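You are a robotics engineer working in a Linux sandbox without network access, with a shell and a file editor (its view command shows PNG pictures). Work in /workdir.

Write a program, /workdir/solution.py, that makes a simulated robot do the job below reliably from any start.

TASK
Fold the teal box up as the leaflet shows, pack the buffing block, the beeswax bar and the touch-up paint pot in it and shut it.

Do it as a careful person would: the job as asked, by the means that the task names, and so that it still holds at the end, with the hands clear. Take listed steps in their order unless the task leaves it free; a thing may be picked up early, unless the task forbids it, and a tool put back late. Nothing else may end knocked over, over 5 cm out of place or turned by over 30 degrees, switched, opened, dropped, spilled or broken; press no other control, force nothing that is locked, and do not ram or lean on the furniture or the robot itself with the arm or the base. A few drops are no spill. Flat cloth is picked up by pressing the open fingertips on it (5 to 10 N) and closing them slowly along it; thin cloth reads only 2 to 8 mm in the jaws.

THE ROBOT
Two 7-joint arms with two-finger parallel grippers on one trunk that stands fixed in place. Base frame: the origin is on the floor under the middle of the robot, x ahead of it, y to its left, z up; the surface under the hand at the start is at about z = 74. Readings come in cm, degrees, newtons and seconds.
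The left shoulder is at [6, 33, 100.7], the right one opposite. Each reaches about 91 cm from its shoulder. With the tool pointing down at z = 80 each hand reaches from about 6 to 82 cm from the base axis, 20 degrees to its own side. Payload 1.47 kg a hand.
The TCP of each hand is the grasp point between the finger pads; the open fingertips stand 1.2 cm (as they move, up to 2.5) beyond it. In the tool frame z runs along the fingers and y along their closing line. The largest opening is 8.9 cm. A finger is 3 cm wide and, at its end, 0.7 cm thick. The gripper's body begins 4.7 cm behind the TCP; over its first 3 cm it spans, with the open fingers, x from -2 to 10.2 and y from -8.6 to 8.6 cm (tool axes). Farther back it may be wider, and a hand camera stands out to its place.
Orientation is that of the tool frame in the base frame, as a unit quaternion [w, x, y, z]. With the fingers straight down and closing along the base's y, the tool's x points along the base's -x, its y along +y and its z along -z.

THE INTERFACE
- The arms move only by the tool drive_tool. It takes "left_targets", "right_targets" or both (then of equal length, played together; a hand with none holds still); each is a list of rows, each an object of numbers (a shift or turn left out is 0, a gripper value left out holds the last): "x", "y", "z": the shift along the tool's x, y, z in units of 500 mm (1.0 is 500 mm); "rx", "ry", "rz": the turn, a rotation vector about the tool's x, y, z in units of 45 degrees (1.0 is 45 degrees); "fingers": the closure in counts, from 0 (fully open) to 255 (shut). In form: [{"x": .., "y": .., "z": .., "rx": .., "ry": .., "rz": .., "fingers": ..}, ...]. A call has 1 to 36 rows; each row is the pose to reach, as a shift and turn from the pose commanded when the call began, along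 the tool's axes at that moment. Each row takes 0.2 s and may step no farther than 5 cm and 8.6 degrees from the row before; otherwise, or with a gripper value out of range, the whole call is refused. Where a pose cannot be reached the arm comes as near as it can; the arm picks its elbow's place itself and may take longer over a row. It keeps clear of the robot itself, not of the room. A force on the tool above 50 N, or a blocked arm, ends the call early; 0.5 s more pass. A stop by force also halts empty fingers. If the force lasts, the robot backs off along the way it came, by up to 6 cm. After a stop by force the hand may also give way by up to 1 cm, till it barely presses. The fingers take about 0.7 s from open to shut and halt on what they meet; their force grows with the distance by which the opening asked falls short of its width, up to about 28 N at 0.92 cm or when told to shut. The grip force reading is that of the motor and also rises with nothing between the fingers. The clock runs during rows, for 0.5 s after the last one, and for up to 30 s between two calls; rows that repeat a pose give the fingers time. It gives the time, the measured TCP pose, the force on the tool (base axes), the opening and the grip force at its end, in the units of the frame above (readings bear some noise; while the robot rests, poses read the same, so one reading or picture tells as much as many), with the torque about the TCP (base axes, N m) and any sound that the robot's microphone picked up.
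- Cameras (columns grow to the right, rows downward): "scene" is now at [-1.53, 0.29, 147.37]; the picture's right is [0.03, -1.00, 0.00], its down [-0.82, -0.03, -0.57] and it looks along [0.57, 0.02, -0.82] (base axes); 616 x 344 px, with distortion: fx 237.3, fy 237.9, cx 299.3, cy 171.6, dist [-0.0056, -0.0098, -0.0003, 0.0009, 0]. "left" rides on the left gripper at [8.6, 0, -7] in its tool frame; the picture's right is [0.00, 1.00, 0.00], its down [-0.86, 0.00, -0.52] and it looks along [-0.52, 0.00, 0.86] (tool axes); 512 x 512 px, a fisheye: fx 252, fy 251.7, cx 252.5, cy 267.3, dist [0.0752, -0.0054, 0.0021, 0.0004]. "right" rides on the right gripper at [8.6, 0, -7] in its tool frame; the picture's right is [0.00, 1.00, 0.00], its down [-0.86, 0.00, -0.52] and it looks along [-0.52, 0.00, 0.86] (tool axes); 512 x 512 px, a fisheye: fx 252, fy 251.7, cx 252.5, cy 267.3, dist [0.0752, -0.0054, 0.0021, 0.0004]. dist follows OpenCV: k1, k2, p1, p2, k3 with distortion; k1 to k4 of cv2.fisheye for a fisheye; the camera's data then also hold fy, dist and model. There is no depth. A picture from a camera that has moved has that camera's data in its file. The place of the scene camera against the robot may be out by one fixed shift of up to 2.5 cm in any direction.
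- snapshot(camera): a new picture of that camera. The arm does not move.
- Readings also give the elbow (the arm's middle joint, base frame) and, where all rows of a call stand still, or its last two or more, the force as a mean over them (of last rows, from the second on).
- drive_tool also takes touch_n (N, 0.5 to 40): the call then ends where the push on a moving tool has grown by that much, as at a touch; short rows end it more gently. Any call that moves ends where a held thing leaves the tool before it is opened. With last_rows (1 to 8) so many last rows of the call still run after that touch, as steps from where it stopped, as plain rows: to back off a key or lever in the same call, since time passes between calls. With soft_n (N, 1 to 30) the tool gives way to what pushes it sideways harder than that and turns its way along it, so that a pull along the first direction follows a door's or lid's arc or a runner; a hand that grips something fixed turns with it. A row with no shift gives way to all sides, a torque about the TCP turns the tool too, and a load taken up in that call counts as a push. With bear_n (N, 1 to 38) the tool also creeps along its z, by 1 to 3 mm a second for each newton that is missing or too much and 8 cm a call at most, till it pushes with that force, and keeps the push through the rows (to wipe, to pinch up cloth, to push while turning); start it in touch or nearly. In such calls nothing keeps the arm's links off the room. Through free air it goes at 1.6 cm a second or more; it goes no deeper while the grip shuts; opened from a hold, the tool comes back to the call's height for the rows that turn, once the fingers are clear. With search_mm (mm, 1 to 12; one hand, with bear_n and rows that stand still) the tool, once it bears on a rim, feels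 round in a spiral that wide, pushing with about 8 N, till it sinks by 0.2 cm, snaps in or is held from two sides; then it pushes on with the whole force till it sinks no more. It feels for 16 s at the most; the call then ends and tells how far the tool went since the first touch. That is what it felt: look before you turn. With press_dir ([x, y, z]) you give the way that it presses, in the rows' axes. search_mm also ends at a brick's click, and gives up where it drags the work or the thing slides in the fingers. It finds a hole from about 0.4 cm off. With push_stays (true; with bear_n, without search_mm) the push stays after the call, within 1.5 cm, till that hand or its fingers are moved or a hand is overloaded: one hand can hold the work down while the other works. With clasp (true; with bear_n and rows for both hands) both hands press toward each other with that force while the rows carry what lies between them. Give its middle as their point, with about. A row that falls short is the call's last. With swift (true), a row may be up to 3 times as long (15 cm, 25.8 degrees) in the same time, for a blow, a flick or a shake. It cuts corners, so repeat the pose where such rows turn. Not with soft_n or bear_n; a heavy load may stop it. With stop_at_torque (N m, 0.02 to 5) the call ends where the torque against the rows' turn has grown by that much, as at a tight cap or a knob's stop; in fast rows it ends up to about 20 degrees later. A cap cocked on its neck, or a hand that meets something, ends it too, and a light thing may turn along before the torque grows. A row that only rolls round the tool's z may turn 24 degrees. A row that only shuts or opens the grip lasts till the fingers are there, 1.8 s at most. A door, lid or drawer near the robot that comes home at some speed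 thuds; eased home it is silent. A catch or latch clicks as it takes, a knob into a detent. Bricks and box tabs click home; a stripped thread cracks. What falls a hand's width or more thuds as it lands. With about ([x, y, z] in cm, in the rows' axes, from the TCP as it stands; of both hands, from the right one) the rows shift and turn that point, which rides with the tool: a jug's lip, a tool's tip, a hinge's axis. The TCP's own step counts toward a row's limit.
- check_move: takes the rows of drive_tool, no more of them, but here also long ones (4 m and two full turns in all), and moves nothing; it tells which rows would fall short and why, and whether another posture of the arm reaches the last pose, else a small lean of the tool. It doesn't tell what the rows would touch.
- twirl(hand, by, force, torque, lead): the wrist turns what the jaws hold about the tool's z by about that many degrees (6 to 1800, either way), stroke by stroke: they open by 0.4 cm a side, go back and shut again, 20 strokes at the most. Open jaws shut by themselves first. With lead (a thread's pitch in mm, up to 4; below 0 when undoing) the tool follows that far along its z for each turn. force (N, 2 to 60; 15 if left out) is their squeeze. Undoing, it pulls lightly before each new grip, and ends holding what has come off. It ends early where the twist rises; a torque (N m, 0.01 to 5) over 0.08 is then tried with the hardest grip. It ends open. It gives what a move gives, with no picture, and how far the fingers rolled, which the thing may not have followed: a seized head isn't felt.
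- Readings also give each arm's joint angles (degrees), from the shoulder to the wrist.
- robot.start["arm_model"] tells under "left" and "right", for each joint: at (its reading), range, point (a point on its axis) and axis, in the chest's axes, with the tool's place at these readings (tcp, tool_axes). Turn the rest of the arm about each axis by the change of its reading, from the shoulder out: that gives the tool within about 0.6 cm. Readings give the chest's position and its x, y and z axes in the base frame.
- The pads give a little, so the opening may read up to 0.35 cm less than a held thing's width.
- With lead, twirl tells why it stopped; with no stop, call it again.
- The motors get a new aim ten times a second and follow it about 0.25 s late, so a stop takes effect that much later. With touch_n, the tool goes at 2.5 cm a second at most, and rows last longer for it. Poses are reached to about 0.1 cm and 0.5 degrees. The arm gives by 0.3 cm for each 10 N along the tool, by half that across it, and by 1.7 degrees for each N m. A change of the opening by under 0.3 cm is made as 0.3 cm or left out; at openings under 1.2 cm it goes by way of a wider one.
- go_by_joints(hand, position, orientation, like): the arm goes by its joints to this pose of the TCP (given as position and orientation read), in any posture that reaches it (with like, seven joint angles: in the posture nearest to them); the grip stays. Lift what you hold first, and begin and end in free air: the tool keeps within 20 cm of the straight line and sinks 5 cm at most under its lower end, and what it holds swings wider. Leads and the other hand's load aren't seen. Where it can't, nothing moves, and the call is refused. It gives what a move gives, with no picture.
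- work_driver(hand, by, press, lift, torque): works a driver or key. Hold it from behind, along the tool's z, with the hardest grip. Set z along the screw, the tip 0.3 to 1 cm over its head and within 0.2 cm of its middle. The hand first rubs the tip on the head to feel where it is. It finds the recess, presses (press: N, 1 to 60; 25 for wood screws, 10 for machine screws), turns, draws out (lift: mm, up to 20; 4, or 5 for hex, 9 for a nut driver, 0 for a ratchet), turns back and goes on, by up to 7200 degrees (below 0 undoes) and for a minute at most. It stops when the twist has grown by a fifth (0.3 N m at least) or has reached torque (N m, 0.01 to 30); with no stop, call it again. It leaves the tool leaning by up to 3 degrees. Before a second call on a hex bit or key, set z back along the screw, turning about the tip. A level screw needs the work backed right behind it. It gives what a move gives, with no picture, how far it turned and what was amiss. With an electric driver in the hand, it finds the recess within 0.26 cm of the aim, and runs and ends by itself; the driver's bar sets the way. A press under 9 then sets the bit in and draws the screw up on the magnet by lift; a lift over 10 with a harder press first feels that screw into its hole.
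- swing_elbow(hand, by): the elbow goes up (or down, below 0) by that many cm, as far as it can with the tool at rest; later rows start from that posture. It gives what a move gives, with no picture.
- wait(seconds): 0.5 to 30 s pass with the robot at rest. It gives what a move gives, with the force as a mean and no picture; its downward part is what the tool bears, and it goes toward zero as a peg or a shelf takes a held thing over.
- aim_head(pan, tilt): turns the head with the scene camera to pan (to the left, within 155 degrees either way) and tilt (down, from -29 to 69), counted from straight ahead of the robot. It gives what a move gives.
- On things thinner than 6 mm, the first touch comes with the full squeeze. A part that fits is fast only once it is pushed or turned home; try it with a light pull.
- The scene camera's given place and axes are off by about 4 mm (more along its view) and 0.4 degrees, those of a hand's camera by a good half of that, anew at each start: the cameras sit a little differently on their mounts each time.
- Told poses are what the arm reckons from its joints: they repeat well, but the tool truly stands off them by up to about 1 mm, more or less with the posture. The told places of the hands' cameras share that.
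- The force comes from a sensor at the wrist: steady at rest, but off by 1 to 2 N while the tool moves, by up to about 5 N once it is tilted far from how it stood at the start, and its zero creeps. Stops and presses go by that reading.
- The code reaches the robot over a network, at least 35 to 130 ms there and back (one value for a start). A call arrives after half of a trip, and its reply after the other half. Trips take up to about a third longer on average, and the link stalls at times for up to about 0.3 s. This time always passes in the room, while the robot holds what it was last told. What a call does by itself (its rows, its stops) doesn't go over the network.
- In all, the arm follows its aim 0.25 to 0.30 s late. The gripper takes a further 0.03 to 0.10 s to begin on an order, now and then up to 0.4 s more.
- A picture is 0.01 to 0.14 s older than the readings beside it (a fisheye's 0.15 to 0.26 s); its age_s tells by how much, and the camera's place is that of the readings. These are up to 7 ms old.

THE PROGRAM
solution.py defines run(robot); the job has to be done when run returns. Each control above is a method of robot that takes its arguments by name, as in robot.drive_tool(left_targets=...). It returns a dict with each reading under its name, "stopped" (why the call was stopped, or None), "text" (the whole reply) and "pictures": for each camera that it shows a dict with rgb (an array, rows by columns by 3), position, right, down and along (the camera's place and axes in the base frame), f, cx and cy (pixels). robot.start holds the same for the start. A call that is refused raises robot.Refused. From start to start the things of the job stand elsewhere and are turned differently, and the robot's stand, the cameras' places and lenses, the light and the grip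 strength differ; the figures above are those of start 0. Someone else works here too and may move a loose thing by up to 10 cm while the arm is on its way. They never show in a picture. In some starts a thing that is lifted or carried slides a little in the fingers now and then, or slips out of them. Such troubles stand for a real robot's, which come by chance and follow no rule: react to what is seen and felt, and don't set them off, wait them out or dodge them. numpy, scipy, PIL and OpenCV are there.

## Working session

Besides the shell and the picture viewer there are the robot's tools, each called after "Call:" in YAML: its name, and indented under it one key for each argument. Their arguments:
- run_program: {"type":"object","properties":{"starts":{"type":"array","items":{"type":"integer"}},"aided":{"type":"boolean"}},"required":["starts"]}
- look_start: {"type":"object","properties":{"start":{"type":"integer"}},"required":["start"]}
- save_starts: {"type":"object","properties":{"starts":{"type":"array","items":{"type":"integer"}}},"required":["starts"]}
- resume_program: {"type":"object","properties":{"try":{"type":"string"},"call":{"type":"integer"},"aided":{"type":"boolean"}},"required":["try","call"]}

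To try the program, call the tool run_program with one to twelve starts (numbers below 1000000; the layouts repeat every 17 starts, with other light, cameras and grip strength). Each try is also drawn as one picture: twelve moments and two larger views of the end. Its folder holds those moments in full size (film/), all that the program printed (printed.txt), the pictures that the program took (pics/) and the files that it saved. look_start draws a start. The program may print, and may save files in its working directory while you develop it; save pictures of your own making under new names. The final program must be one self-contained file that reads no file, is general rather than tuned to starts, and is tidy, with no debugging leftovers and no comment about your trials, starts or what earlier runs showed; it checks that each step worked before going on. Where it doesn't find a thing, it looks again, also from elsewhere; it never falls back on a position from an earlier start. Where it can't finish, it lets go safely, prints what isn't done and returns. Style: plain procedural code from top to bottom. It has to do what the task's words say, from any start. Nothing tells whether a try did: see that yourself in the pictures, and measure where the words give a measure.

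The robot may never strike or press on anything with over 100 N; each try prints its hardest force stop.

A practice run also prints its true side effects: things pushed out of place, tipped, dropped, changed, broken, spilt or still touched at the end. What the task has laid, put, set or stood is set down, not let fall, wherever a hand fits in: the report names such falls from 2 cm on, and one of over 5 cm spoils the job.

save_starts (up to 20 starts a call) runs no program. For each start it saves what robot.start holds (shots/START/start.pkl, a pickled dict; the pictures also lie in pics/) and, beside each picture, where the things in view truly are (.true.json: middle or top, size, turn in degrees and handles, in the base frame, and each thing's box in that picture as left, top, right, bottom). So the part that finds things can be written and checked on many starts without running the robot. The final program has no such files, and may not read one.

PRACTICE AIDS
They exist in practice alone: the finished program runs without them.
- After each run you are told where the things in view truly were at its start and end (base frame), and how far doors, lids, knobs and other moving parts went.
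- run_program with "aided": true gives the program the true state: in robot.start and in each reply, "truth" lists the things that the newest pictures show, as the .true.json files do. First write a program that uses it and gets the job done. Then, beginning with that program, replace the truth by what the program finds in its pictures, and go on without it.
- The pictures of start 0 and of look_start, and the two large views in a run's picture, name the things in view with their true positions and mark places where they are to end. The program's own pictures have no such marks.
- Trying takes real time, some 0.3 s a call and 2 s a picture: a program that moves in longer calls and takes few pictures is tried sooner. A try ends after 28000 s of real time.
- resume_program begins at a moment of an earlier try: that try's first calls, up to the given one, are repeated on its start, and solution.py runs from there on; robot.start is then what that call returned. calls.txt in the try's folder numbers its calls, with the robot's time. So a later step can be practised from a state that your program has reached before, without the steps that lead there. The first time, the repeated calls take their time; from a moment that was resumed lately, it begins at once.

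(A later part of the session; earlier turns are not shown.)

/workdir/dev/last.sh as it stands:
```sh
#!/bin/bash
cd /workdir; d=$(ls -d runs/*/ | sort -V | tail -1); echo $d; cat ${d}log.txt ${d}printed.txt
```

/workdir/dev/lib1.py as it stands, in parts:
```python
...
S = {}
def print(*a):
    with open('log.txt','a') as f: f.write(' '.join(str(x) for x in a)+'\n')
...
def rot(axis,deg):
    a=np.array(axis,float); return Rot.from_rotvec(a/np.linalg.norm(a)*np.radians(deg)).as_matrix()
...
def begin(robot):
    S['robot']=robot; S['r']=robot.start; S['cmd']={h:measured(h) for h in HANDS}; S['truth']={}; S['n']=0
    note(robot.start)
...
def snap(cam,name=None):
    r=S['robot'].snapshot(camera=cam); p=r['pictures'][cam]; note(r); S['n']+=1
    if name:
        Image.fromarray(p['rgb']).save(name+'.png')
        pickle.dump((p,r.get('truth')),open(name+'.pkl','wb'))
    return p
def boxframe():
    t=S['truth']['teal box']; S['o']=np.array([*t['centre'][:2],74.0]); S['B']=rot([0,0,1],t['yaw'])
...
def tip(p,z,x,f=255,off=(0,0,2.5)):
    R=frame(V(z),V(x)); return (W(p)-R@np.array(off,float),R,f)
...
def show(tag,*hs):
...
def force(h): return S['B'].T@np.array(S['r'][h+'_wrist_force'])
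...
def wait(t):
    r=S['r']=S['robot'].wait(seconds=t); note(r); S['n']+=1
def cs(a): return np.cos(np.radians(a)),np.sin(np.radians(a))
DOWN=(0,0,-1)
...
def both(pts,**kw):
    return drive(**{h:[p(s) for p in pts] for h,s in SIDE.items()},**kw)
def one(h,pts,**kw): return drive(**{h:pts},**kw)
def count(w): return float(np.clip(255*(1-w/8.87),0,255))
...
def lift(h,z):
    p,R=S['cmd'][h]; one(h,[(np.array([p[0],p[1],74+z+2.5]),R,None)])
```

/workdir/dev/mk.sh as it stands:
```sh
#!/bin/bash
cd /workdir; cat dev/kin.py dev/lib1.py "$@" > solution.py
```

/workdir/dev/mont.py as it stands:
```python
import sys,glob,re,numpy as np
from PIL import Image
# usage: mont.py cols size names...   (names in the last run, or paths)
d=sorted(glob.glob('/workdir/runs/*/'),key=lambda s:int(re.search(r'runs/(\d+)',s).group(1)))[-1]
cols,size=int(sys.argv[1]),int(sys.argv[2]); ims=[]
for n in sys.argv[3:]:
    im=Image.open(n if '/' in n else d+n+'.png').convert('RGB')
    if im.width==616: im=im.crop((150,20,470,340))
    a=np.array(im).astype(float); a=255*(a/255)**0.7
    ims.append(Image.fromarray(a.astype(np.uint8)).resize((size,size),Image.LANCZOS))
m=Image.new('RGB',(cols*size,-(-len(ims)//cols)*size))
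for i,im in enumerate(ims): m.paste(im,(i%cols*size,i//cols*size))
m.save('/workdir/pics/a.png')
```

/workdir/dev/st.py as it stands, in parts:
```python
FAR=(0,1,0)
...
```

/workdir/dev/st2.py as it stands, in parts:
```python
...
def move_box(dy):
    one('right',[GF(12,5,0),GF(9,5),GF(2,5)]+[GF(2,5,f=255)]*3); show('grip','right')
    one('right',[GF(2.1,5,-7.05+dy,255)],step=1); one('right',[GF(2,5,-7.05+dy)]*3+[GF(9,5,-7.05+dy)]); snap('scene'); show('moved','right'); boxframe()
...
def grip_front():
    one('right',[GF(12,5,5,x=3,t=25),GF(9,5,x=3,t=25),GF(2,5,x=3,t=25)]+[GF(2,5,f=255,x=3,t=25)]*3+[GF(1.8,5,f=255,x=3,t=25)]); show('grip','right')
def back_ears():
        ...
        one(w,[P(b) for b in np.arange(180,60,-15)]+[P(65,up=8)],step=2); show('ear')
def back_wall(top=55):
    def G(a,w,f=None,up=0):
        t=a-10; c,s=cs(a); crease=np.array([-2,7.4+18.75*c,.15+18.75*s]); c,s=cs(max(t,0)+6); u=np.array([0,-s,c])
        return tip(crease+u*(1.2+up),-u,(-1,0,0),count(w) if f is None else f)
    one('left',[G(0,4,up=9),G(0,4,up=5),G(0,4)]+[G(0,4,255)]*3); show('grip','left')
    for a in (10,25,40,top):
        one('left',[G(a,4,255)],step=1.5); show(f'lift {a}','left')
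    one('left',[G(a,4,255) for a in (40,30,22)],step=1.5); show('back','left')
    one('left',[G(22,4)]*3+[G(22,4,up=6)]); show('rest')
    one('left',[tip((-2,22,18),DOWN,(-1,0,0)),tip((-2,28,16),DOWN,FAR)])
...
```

```bash
cd /workdir
python3 - <<'E'
s=open('dev/st2.py').read()
s=s[:s.index('def back_wall')]
s+='''def Qb(y,z,t=20): return tip((-2,y,z),(0,-cs(t)[1],-cs(t)[0]),FAR,255,(-1.45,0,2.5))
def arcb(a,low,t): c,s=cs(a); ct,st=cs(t); return Qb(7.4+18.6*c-low*st,18.6*s-low*ct,t)
def Lb(phi,s,t,d=.15): c,n=cs(phi); return Qb(7.4-s*c+d*n,4.95+s*n+d*c,t)
def back_wall(top=55):
    def G(a,w,f=None,up=0):
        R=rot([1,0,0],a); u=rot([1,0,0],a-20)@[.08,0,1]
        return tip(np.array([0,7.4,.15])+R@[-8.1,13.1,1.1]+u*up,-u,FAR,count(w) if f is None else f)
    one('left',[G(0,4,up=10),G(0,4,up=5),G(0,4)]+[G(0,4,255)]*3); show('grip','left')
    for a in (10,25,40,top):
        one('left',[G(a,4,255)],step=1.5); show(f'lift {a}','left')
    one('left',[G(a,4,255) for a in (40,30)],step=1.5); show('back','left')
    one('left',[G(30,4)]*3+[G(30,4,up=6)]); show('rest')
    one('left',[Qb(29,16,0),Qb(28,3,0),Qb(26,3,0)])
    one('left',[arcb(a,3,t) for a,t in ((25,0),(35,10),(45,20),(60,20),(75,20),(90,20),(100,20))],step=1); show('push','left')
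    wait(3)
    one('left',[arcb(a,3,t) for a,t in ((75,20),(45,20),(35,0))]+[Qb(24,20,0)],step=2); show('up')
    p,R=S['cmd']['right']
    one('right',[(p,R,count(4))]*3+[(p-R[:,2]*7,R,None)])
def shut():
    def T(z,y=-7.6,t=30): return tip((3,y,z),(-.2,cs(t)[1],-cs(t)[0]),(1,0,0),255,(0,-.7,2.5))
    boxframe()
    one('right',[T(9,-9),T(4,-9),T(4)],step=1); show('stop','right')
    one('left',[arcb(a,3,t) for a,t in ((35,0),(45,20),(60,20),(75,20),(90,20),(97,20))],step=1); show('push','left','right')
    for a in ((78,7,20),(60,7,10),(50,7,0),(35,7,0),(25,7,0),(17,7,0),(12,7,0),(6,7,0),(0,7,0),(-3,7,0),(-6,7,0)):
        one('left',[Lb(*a)],step=.4); show(f'shut {a[0]}','left','right')
'''
open('dev/st2.py','w').write(s)
E
cat > dev/e.py <<'E'
def run(robot):
    begin(robot); boxframe(); show('start')
    one('left',[tip((-8,20,12),DOWN,(-1,0,0)),tip((-8,24,12),DOWN,FAR)])
    back_wall(); shut()
    snap('left','l0')
    for z in (5,5.3,5.6,6,7):
        one('left',[Qb(.4,z,0)],step=.3); show(f'up {z}','left')
    one('left',[Qb(.4,20,0)],step=1); show('free')
    wait(5); snap('scene','s1'); snap('left','l1'); show('end')
E
dev/mk.sh dev/st.py dev/st2.py dev/e.py
```

```text
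(no output)
```

Call:
resume_program:
  try: "runs/044_start10"
  call: 178
  aided: true

```text
start 10: the program ran to its end; ended at 510 s after 36 calls; force stops 0; side effects: none; picture: runs/045_start10/film.png
truly, at the start (base frame, cm): teal box middle [42.3, 11.4, 74.1], turned -94.0 degrees; buffing block middle [59.4, -12.2, 75.9], turned 97.0 degrees; teal box inside top [42.5, 11.4, 74.3], turned -94.0 degrees; beeswax bar middle [51.5, -13.9, 75.9], turned 108.0 degrees; touch-up paint pot middle [43.7, -15.5, 76.1], turned 102.0 degrees; teal box left back ear middle [52.8, 21.8, 74.1], turned to 0.0 degrees (shut 90.0, open 0.0); teal box left side middle [43.1, 22.4, 74.1], turned to 0.0 degrees (shut 90.0, open 0.0); teal box back wall middle [52.1, 10.7, 74.1], turned to -0.0 degrees (shut 90.0, open 0.0); teal box left lid wing middle [62.4, 20.1, 74.1], turned to 0.0 degrees (shut 90.0, open 0.0); teal box left front ear middle [33.1, 23.1, 74.1], turned to -0.0 degrees (shut 90.0, open 0.0); teal box lid middle [61.4, 10.1, 74.1], turned to 0.0 degrees (shut 90.0, open 0.0); teal box front wall middle [32.5, 12.1, 74.1], turned to -0.0 degrees (shut 90.0, open 0.0); small goods board middle [51.5, -13.9, 74.4], turned 102.0 degrees; teal box wall top middle [29.8, 12.2, 74.1], turned to -0.0 degrees (shut 90.0, open 0.0); teal box right back ear middle [51.3, -0.3, 74.1], turned to 0.0 degrees (shut 90.0, open 0.0); teal box right side middle [41.6, 0.4, 74.1], turned to 0.0 degrees (shut 90.0, open 0.0)
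truly, at the end (base frame, cm): teal box middle [34.5, 17.8, 74.1], turned -80.0 degrees; buffing block middle [59.4, -12.2, 75.9], turned 97.0 degrees; teal box inside top [34.7, 17.8, 74.3], turned -80.0 degrees; beeswax bar middle [51.5, -13.9, 75.9], turned 108.0 degrees; touch-up paint pot middle [43.7, -15.5, 76.1], turned 102.0 degrees; teal box wall top middle [27.5, 16.6, 79.0], turned to 84.9 degrees (shut 90.0, open 0.0); teal box front wall middle [27.2, 16.6, 76.6], turned to 89.4 degrees (shut 90.0, open 0.0); teal box right front ear middle [28.5, 11.0, 76.6], turned to 89.6 degrees (shut 90.0, open 0.0); teal box inner wall middle [27.9, 16.7, 76.6], turned to 94.2 degrees (shut 90.0, open 0.0); teal box lid flap middle [39.9, 18.7, 90.5], turned to 102.7 degrees (shut 90.0, open 0.0); teal box right side middle [36.0, 9.3, 76.6], turned to 89.6 degrees (shut 90.0, open 0.0); teal box lid middle [43.2, 19.3, 84.6], turned to 51.8 degrees (shut 90.0, open 0.0); teal box left lid wing middle [40.1, 27.0, 84.5], turned to 93.2 degrees (shut 90.0, open 0.0); teal box left side middle [33.1, 26.4, 76.6], turned to 89.7 degrees (shut 90.0, open 0.0); teal box right lid wing middle [42.8, 11.2, 84.5], turned to 100.2 degrees (shut 90.0, open 0.0); teal box right back ear middle [42.6, 13.1, 76.6], turned to 88.6 degrees (shut 90.0, open 0.0)
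truly, parts that move: teal box left back ear turns from 90 (shut) to 0 (open) degrees: 0 at the start, 0 to 172 on the way, 88.8 at the end; teal box left side turns from 90 (shut) to 0 (open) degrees: 0 at the start, 0 to 89.7 on the way, 89.7 at the end; teal box back wall turns from 90 (shut) to 0 (open) degrees: -0 at the start, -0.1 to 90.6 on the way, 51.5 at the end; teal box left lid wing turns from 90 (shut) to 0 (open) degrees: 0 at the start, 0 to 97.4 on the way, 93.2 at the end; teal box left front ear turns from 90 (shut) to 0 (open) degrees: -0 at the start, -0 to -0 on the way, -0 at the end; teal box lid turns from 90 (shut) to 0 (open) degrees: 0 at the start, -0.8 to 94.2 on the way, 51.8 at the end; teal box front wall turns from 90 (shut) to 0 (open) degrees: -0 at the start, -0 to 90.5 on the way, 89.4 at the end; teal box wall top turns from 90 (shut) to 0 (open) degrees: -0 at the start, -0 to 85.5 on the way, 84.9 at the end
```

```bash
cd /workdir; dev/last.sh; tail -1 runs/045_start10/calls.txt
```

```text
runs/045_start10/
  0 start     LS=89 RS=89 LB=92 RB=92 FW=90 WT=85 LW=97 RW=100 FL=103 box=0.0,0.0,0.1,-88,t0
  2 grip      LW=95 l:(-8.08,20.47,1.22) F=(1,-0,1) o=0.27
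  3 lift 10   BW=6 LID=3 box=0.0,0.0,0.3,-88,t1 l:(-8.11,20.13,3.49) F=(0,1,-1) o=0.32
  4 lift 25   BW=17 LID=7 LW=94 l:(-8.10,18.87,6.70) F=(0,2,-1) o=0.32
  5 lift 40   BW=33 l:(-8.08,16.88,9.51) F=(0,2,-1) o=0.35
  6 lift 55   BW=50 LID=5 LW=93 l:(-8.08,14.09,11.68) F=(0,2,-1) o=0.41
  7 back      BW=29 LID=1 box=-0.1,0.0,0.2,-88,t0 l:(-8.02,18.17,7.63) F=(2,-1,-0) o=0.32
  8 rest      BW=14 LID=-1
 10 push      BW=91 LID=21 box=0.0,0.0,0.3,-88,t1 l:(-2.01,4.48,14.99) F=(1,1,1)
 12 up        BW=42 LID=8 box=0.0,0.0,0.2,-88,t0
 14 stop      r:(3.03,-8.20,3.50) F=(-1,-0,0)
 15 push      BW=91 LID=15 box=0.0,0.2,0.5,-86,t3 l:(-2.00,5.43,15.16) F=(0,0,0) r:(3.04,-8.23,3.51) F=(-1,-1,0)
 16 shut 78   BW=88 LID=14 box=-0.0,-0.1,0.1,-85,t0 l:(-1.98,7.47,11.35) F=(1,1,1) r:(3.04,-8.22,3.51) F=(-1,-1,0)
 17 shut 60   BW=91 LID=26 box=-0.1,-0.2,0.2,-84,t0 l:(-2.04,5.53,10.88) F=(-1,2,1) r:(3.05,-8.26,3.51) F=(-0,-2,-0)
 18 shut 50   LID=36 box=-0.2,-0.3,0.2,-83,t0 l:(-2.03,4.49,10.44) F=(-0,2,1) r:(3.06,-8.25,3.51) F=(-0,-2,-0)
 19 shut 35   LID=51 box=-0.3,-0.3,0.1,-82,t0 l:(-2.05,3.21,9.13) F=(-0,1,1) r:(3.04,-8.23,3.52) F=(-0,-1,1)
 20 shut 25   LID=62 box=-0.3,-0.3,0.1,-81,t0 l:(-2.02,2.55,8.11) F=(0,1,1) r:(3.04,-8.23,3.51) F=(-1,-1,0)
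 21 shut 17   LID=70 l:(-2.01,2.23,7.19) F=(1,0,2) r:(3.04,-8.22,3.51) F=(-1,-1,0)
 22 shut 12   LID=75 l:(-2.01,2.05,6.59) F=(1,0,1) r:(3.04,-8.22,3.51) F=(-1,-1,0)
 23 shut 6    LID=82 l:(-1.98,1.89,5.92) F=(1,0,2) r:(3.04,-8.22,3.51) F=(-1,-1,0)
 24 shut 0    LID=88 l:(-1.99,1.84,5.18) F=(1,-1,2) r:(3.04,-8.21,3.50) F=(-1,-0,0)
 25 shut -3   LB=91 RB=91 LID=91 l:(-1.96,1.93,4.95) F=(-0,-1,5) r:(3.04,-8.22,3.50) F=(-1,-0,0)
 26 shut -6   BW=89 LID=94 l:(-1.98,1.98,4.79) F=(-1,-2,10) r:(3.04,-8.22,3.51) F=(-1,-0,0)
 28 up 5      IW=94 LID=90 l:(-2.06,1.82,5.09) F=(1,0,1)
 29 up 5.3    LID=88 l:(-2.07,1.81,5.33) F=(0,-1,1)
 30 up 5.6    LID=86 l:(-2.04,1.86,5.65) F=(0,-1,1)
 31 up 6      LID=83 l:(-2.03,1.83,6.02) F=(0,-0,1)
 32 up 7      BW=86 LID=77 l:(-2.07,1.85,7.06) F=(0,-0,0)
 33 free      LB=89 RB=89 BW=52 LID=52 box=-0.4,-0.4,0.1,-80,t0
 36 end      
214 509.6 s snapshot
```

```bash
cd /workdir
ls runs/*/ | grep -i leaf | head; grep -l leaf runs/*/solution.py | head; ls runs/00[1-3]*/ runs/001*/pics; python3 dev/mont.py 3 420 l0 l1 s1
```

```text
leaf0.pkl
leaf0.png
leaf1.pkl
leaf1.png
leaf0.pkl
leaf0.png
leaf1.pkl
leaf1.png
leaf2.pkl
leaf2.png
runs/002_start10/solution.py
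runs/003_start10/solution.py
runs/002_start10/:
calls.txt
film
film.png
leaf0.pkl
leaf0.png
leaf1.pkl
leaf1.png
pics
printed.txt
scene.pkl
scene.png
solution.py
top0.pkl
top0.png
top1.pkl
top1.png
top2.pkl
top2.png

runs/003_start10/:
calls.txt
closed.pkl
closed.png
film
film.png
leaf0.pkl
leaf0.png
leaf1.pkl
leaf1.png
leaf2.pkl
leaf2.png
leaf3.pkl
leaf3.png
leaf4.pkl
leaf4.png
pics
printed.txt
solution.pyls: cannot access 'runs/001*/pics': No such file or directory
```

View /workdir/pics/a.png

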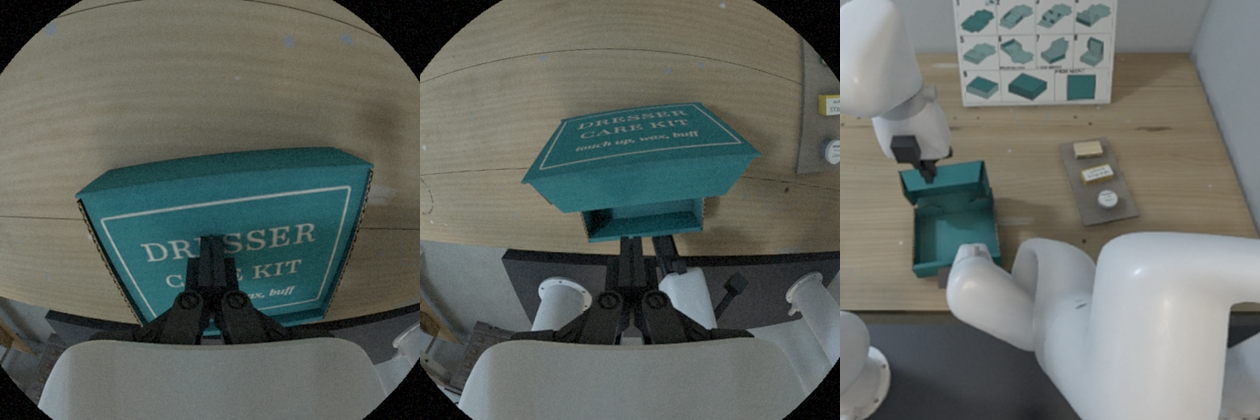

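```bash
cd /workdir; python3 dev/mont.py 3 512 runs/003_start10/leaf1.png runs/003_start10/leaf2.png runs/003_start10/leaf3.png runs/003_start10/leaf4.png runs/003_start10/leaf0.png runs/002_start10/leaf1.png
```

```text
(no output)
```

View /workdir/pics/a.png

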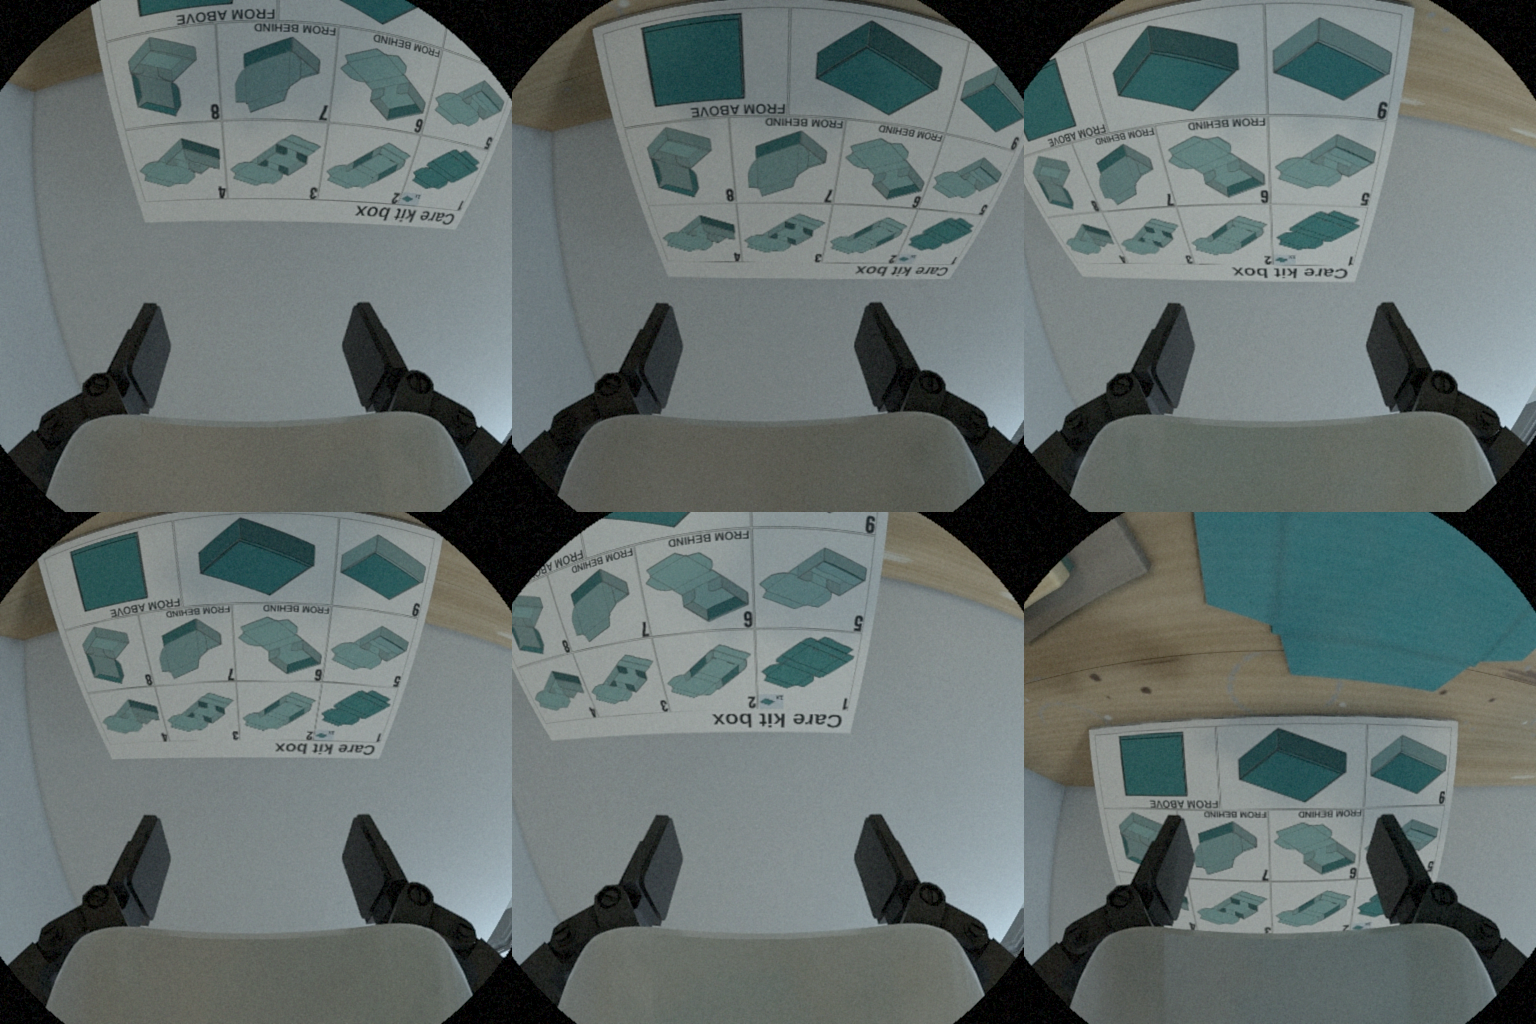

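```bash
cd /workdir
cat > dev/st3.py <<'E'
def wings():
    boxframe(); Y=20.3
    def P(x,z): return lambda s: tip((s*(x+1.45),Y,z),DOWN,(s,0,0))
    def arc(r,a): return P(8.2+r*cs(a)[0],0.0+r*cs(a)[1])
    both([P(13.2,12),P(13.2,2),P(13.2,0.6),P(13.2,-.15),P(13.2,-.15)])
    both([P(11.3,-.15)],step=0.2); show('bite','left','right')
    both([arc(r,a) for r,a in ((2.7,8),(2.4,15),(2.2,25),(2.3,35),(2.7,45),(3.0,55))],step=.3); show('lift','left','right')
    both([P(9.5,2.2),P(8.8,2),P(8.1,2),P(8.1,2)],step=.3); show('up','left','right')
    both([P(12,2),P(13,9)],step=1); show('rest')
def flap(top=110):
    boxframe()
    def P(y,z,t=0): return tip((0,y+1.45,z),(0,-cs(t)[1],-cs(t)[0]),FAR)
    one('left',[tip((-15,25,12),DOWN,(-1,0,0)),P(32,12)])
    def H(z,dy=0): return tip((0,16+dy,z),(0,cs(22)[1],-cs(22)[0]),(1,0,0))
    one('right',[H(11),H(1.2)]); one('right',[H(-1.7,0)],step=.4); show('hold','right')
    boxframe()
    one('left',[P(31,2),P(31,.5),P(31,-.15),P(31,-.15)])
    one('left',[P(28.5,-.15)],step=.2); show(f'bite','left','right')
    def arc(r,a): return P(26.05+r*cs(a)[0],r*cs(a)[1])
    one('left',[arc(r,a) for r,a in ((2.1,5),(1.8,15),(1.8,25),(2.0,35),(2.5,45),(3.0,58))],step=.3); show('lift','left')
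    def face(a,r=2.8): return P(26.05+r*cs(a)[0]+.15*cs(a)[1],.1+r*cs(a)[1]-.15*cs(a)[0])
    one('left',[face(a) for a in (75,90,top+5,top+5)],step=.4); show('flap','left')
    for a in (100,90,80,70,60):
        one('left',[face(a)]*3,step=.4); show(f'back {a}','left'); print(force('left'))
    one('left',[P(30,2.5),P(30,9)],step=1); show('rest')
    lift('right',10)
def back_wall(top=55):
    def G(a,w,f=None,up=0):
        R=rot([1,0,0],a); u=rot([1,0,0],a-20)@[-.3,0,1]
        return tip(np.array([0,7.4,.15])+R@[-8.6,13.1,1.1]+u*up,-u,FAR,count(w) if f is None else f)
    one('left',[G(0,6,up=10),G(0,6,up=5),G(0,6)]+[G(0,4,255)]*3); show('grip','left')
    one('left',[G(a,4,255) for a in (10,25,40,top)],step=1.5); show(f'lift','left')
    one('left',[G(a,4,255) for a in (40,30)],step=1.5)
    one('left',[G(30,6)]*3+[G(30,6,up=6)]); show('rest')
    one('left',[Qb(32,18,0),Qb(30,3,0),Qb(27,3,0)])
    one('left',[arcb(a,3,t) for a,t in ((25,0),(35,10),(45,20),(60,20),(75,20),(90,20),(100,20))],step=1); show('push','left')
    wait(3)
    one('left',[arcb(a,3,t) for a,t in ((75,20),(45,20),(35,0))]+[Qb(24,22,0)],step=2); show('up')
    p,R=S['cmd']['right']
    one('right',[(p,R,count(4))]*3+[(p-R[:,2]*7,R,None)])
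E
cat > dev/e.py <<'E'
def run(robot):
    begin(robot); boxframe(); show('start')
    move_box(-5); one('right',[tip((15,15,12),DOWN,(1,0,0))]); wings(); flap(); grip_front(); back_ears(); back_wall()
    one('left',[tip((-18,20,20),DOWN,FAR),tip((-18,15,20),DOWN,(-1,0,0))])
    one('right',[tip((16,0,20),DOWN,(1,0,0)),tip((18,15,20),DOWN,(1,0,0))]); snap('scene'); show('end')
E
dev/mk.sh dev/st.py dev/st2.py dev/st3.py dev/e.py
```

```text
(no output)
```

Call:
resume_program:
  try: "runs/032_start10"
  call: 105
  aided: true

```text
start 10: the program ran to its end; ended at 380 s after 44 calls; force stops 0; side effects: none; picture: runs/046_start10/film.png
truly, at the start (base frame, cm): teal box middle [42.3, 11.4, 74.1], turned -94.0 degrees; buffing block middle [59.4, -12.2, 75.9], turned 97.0 degrees; teal box inside top [42.5, 11.4, 74.3], turned -94.0 degrees; beeswax bar middle [51.5, -13.9, 75.9], turned 108.0 degrees; touch-up paint pot middle [43.7, -15.5, 76.1], turned 102.0 degrees; teal box left back ear middle [52.8, 21.8, 74.1], turned to 0.0 degrees (shut 90.0, open 0.0); teal box left side middle [43.1, 22.4, 74.1], turned to 0.0 degrees (shut 90.0, open 0.0); teal box back wall middle [52.1, 10.7, 74.1], turned to -0.0 degrees (shut 90.0, open 0.0); teal box left lid wing middle [62.4, 20.1, 74.1], turned to 0.0 degrees (shut 90.0, open 0.0); teal box left front ear middle [33.1, 23.1, 74.1], turned to -0.0 degrees (shut 90.0, open 0.0); teal box lid middle [61.4, 10.1, 74.1], turned to 0.0 degrees (shut 90.0, open 0.0); teal box front wall middle [32.5, 12.1, 74.1], turned to -0.0 degrees (shut 90.0, open 0.0); small goods board middle [51.5, -13.9, 74.4], turned 102.0 degrees; teal box wall top middle [29.8, 12.2, 74.1], turned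 to -0.0 degrees (shut 90.0, open 0.0); teal box right back ear middle [51.3, -0.3, 74.1], turned to 0.0 degrees (shut 90.0, open 0.0); teal box right side middle [41.6, 0.4, 74.1], turned to 0.0 degrees (shut 90.0, open 0.0)
truly, at the end (base frame, cm): teal box middle [35.1, 14.7, 74.1], turned -94.0 degrees; buffing block middle [59.4, -12.2, 75.9], turned 97.0 degrees; teal box inside top [35.3, 14.7, 74.3], turned -94.0 degrees; beeswax bar middle [51.5, -13.9, 75.9], turned 108.0 degrees; touch-up paint pot middle [43.7, -15.5, 76.1], turned 102.0 degrees; teal box left lid wing middle [52.7, 23.1, 80.0], turned to 41.2 degrees (shut 90.0, open 0.0); teal box right lid wing middle [51.2, 4.9, 80.5], turned to 73.6 degrees (shut 90.0, open 0.0); teal box lid flap middle [57.7, 13.2, 85.2], turned to 59.4 degrees (shut 90.0, open 0.0); small goods board middle [51.5, -13.9, 74.4], turned 102.0 degrees; teal box right back ear middle [41.7, 8.3, 76.6], turned to 92.4 degrees (shut 90.0, open 0.0); teal box left back ear middle [42.5, 20.2, 76.6], turned to 92.3 degrees (shut 90.0, open 0.0); teal box lid middle [52.6, 13.5, 78.9], turned to 34.2 degrees (shut 90.0, open 0.0); teal box right side middle [34.5, 6.0, 76.6], turned to 88.9 degrees (shut 90.0, open 0.0); teal box left side middle [35.7, 23.4, 76.6], turned to 89.0 degrees (shut 90.0, open 0.0); teal box back wall middle [44.9, 14.1, 74.4], turned to 5.0 degrees (shut 90.0, open 0.0); teal box right front ear middle [27.7, 9.4, 76.6], turned to 89.6 degrees (shut 90.0, open 0.0)
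truly, parts that move: teal box left back ear turns from 90 (shut) to 0 (open) degrees: 0 at the start, -20.5 to 172 on the way, 92.3 at the end; teal box left side turns from 90 (shut) to 0 (open) degrees: 0 at the start, 0 to 143.4 on the way, 89 at the end; teal box back wall turns from 90 (shut) to 0 (open) degrees: -0 at the start, -0.1 to 10.3 on the way, 5 at the end; teal box left lid wing turns from 90 (shut) to 0 (open) degrees: 0 at the start, 0 to 77.6 on the way, 41.2 at the end; teal box left front ear turns from 90 (shut) to 0 (open) degrees: -0 at the start, -20.6 to 146.9 on the way, 89.6 at the end; teal box lid turns from 90 (shut) to 0 (open) degrees: 0 at the start, -0.9 to 91 on the way, 34.2 at the end; teal box front wall turns from 90 (shut) to 0 (open) degrees: -0 at the start, -0 to 93.9 on the way, 89.4 at the end; teal box wall top turns from 90 (shut) to 0 (open) degrees: -0 at the start, -0.1 to 98.2 on the way, 84.6 at the end
```

```bash
cd /workdir; dev/last.sh; tail -1 runs/046_start10/calls.txt
```

```text
runs/046_start10/
  0 start     LS=89 RS=89 LF=90 LB=76 RB=78 WT=85 box=0.0,0.0,0.2,-94,t0
  1 grip      RF=90 FW=90 IW=95 r:(0.03,-7.08,1.93) F=(-0,-0,0) o=0.97
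  4 moved     box=-0.1,-5.0,0.2,-94,t0 r:(0.07,-12.04,8.97) F=(-0,-0,-0) o=5.0
  7 bite      l:(-13.66,20.27,-0.05) F=(-12,-1,4) r:(13.62,20.38,-0.06) F=(14,-5,8)
  8 lift      LW=45 RW=43 box=0.4,0.3,0.1,-93,t0 l:(-12.53,20.29,2.80) F=(-15,-3,10) r:(12.57,20.69,2.67) F=(17,-2,9)
  9 up        LW=32 RW=153 box=3.2,-0.2,0.2,-95,t0 l:(-9.75,20.21,1.88) F=(-3,-0,0) r:(9.63,20.28,1.97) F=(3,-0,2)
 10 rest      LW=20 RW=79 box=3.1,-0.2,0.1,-94,t0
 13 hold      r:(-0.25,16.20,0.24) F=(8,-9,29)
 15 bite      FL=8 box=-0.1,-0.2,0.2,-94,t0 l:(-0.28,31.23,0.50) F=(1,21,1) r:(-0.22,15.82,0.22) F=(6,-11,30)
 16 lift      FL=54 l:(-0.25,29.64,3.04) F=(-2,8,6)
 17 flap      FL=108 l:(0.03,26.47,2.62) F=(1,4,-0)
 18 back 100  FL=94 l:(0.04,27.17,2.80) F=(0,2,-1)
[ 0.08  1.71 -1.  ]
 19 back 90   FL=86 l:(0.06,27.62,2.86) F=(0,1,0)
[0.26 0.52 0.3 ]
 20 back 80   FL=79 l:(0.00,28.10,2.80) F=(0,1,0)
[0.45 0.73 0.4 ]
 21 back 70   FL=72 l:(0.04,28.61,2.66) F=(0,0,0)
[0.37 0.43 0.2 ]
 22 back 60   FL=65 l:(0.02,29.01,2.43) F=(0,0,1)
[0.18 0.31 0.8 ]
 23 rest      FL=54
 25 grip      r:(3.03,-7.10,1.86) F=(1,-0,3) o=0.97
 28 ear max   LB=172 box=-0.5,-0.2,0.2,-92,t0 l:(-7.10,3.42,1.33) F=(5,-1,1)
 29 ear       LB=92 box=0.0,-0.1,0.2,-94,t0
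 31 ear max   RB=172 box=0.4,0.0,0.1,-95,t0 l:(6.96,3.56,1.27) F=(-5,1,2)
 32 ear       RB=93 box=0.0,0.0,0.1,-94,t0
 33 grip      LW=37 box=0.6,0.0,0.2,-97,t0 l:(-9.05,20.73,1.81) F=(-7,-1,13) o=1.19
 34 lift      FW=90 LID=6 LW=78 box=0.1,-0.2,0.3,-93,t1 l:(-8.84,14.05,11.52) F=(-3,3,-0) o=0.97
 36 rest      BW=10 LID=2 LW=41 box=0.0,-0.1,0.1,-94,t0
 38 push      LID=84 RW=78 FL=63 box=-0.2,-0.5,0.3,-93,t1 l:(-2.07,5.32,15.64) F=(-1,11,10)
 40 up        BW=5 LID=91 RW=74 FL=59 box=0.0,0.0,0.2,-94,t0
 44 end       FW=89 LID=34
149 380.4 s snapshot
```

```bash
cd /workdir; ls dev; ls runs | tail -5
```

```text
cam.py
e.py
e_pinch.py
kin.py
last.sh
lib0.py
lib1.py
mk.sh
mont.py
st.py
st2.py
st3.py
042_start10
043_start10
044_start10
045_start10
046_start10
```

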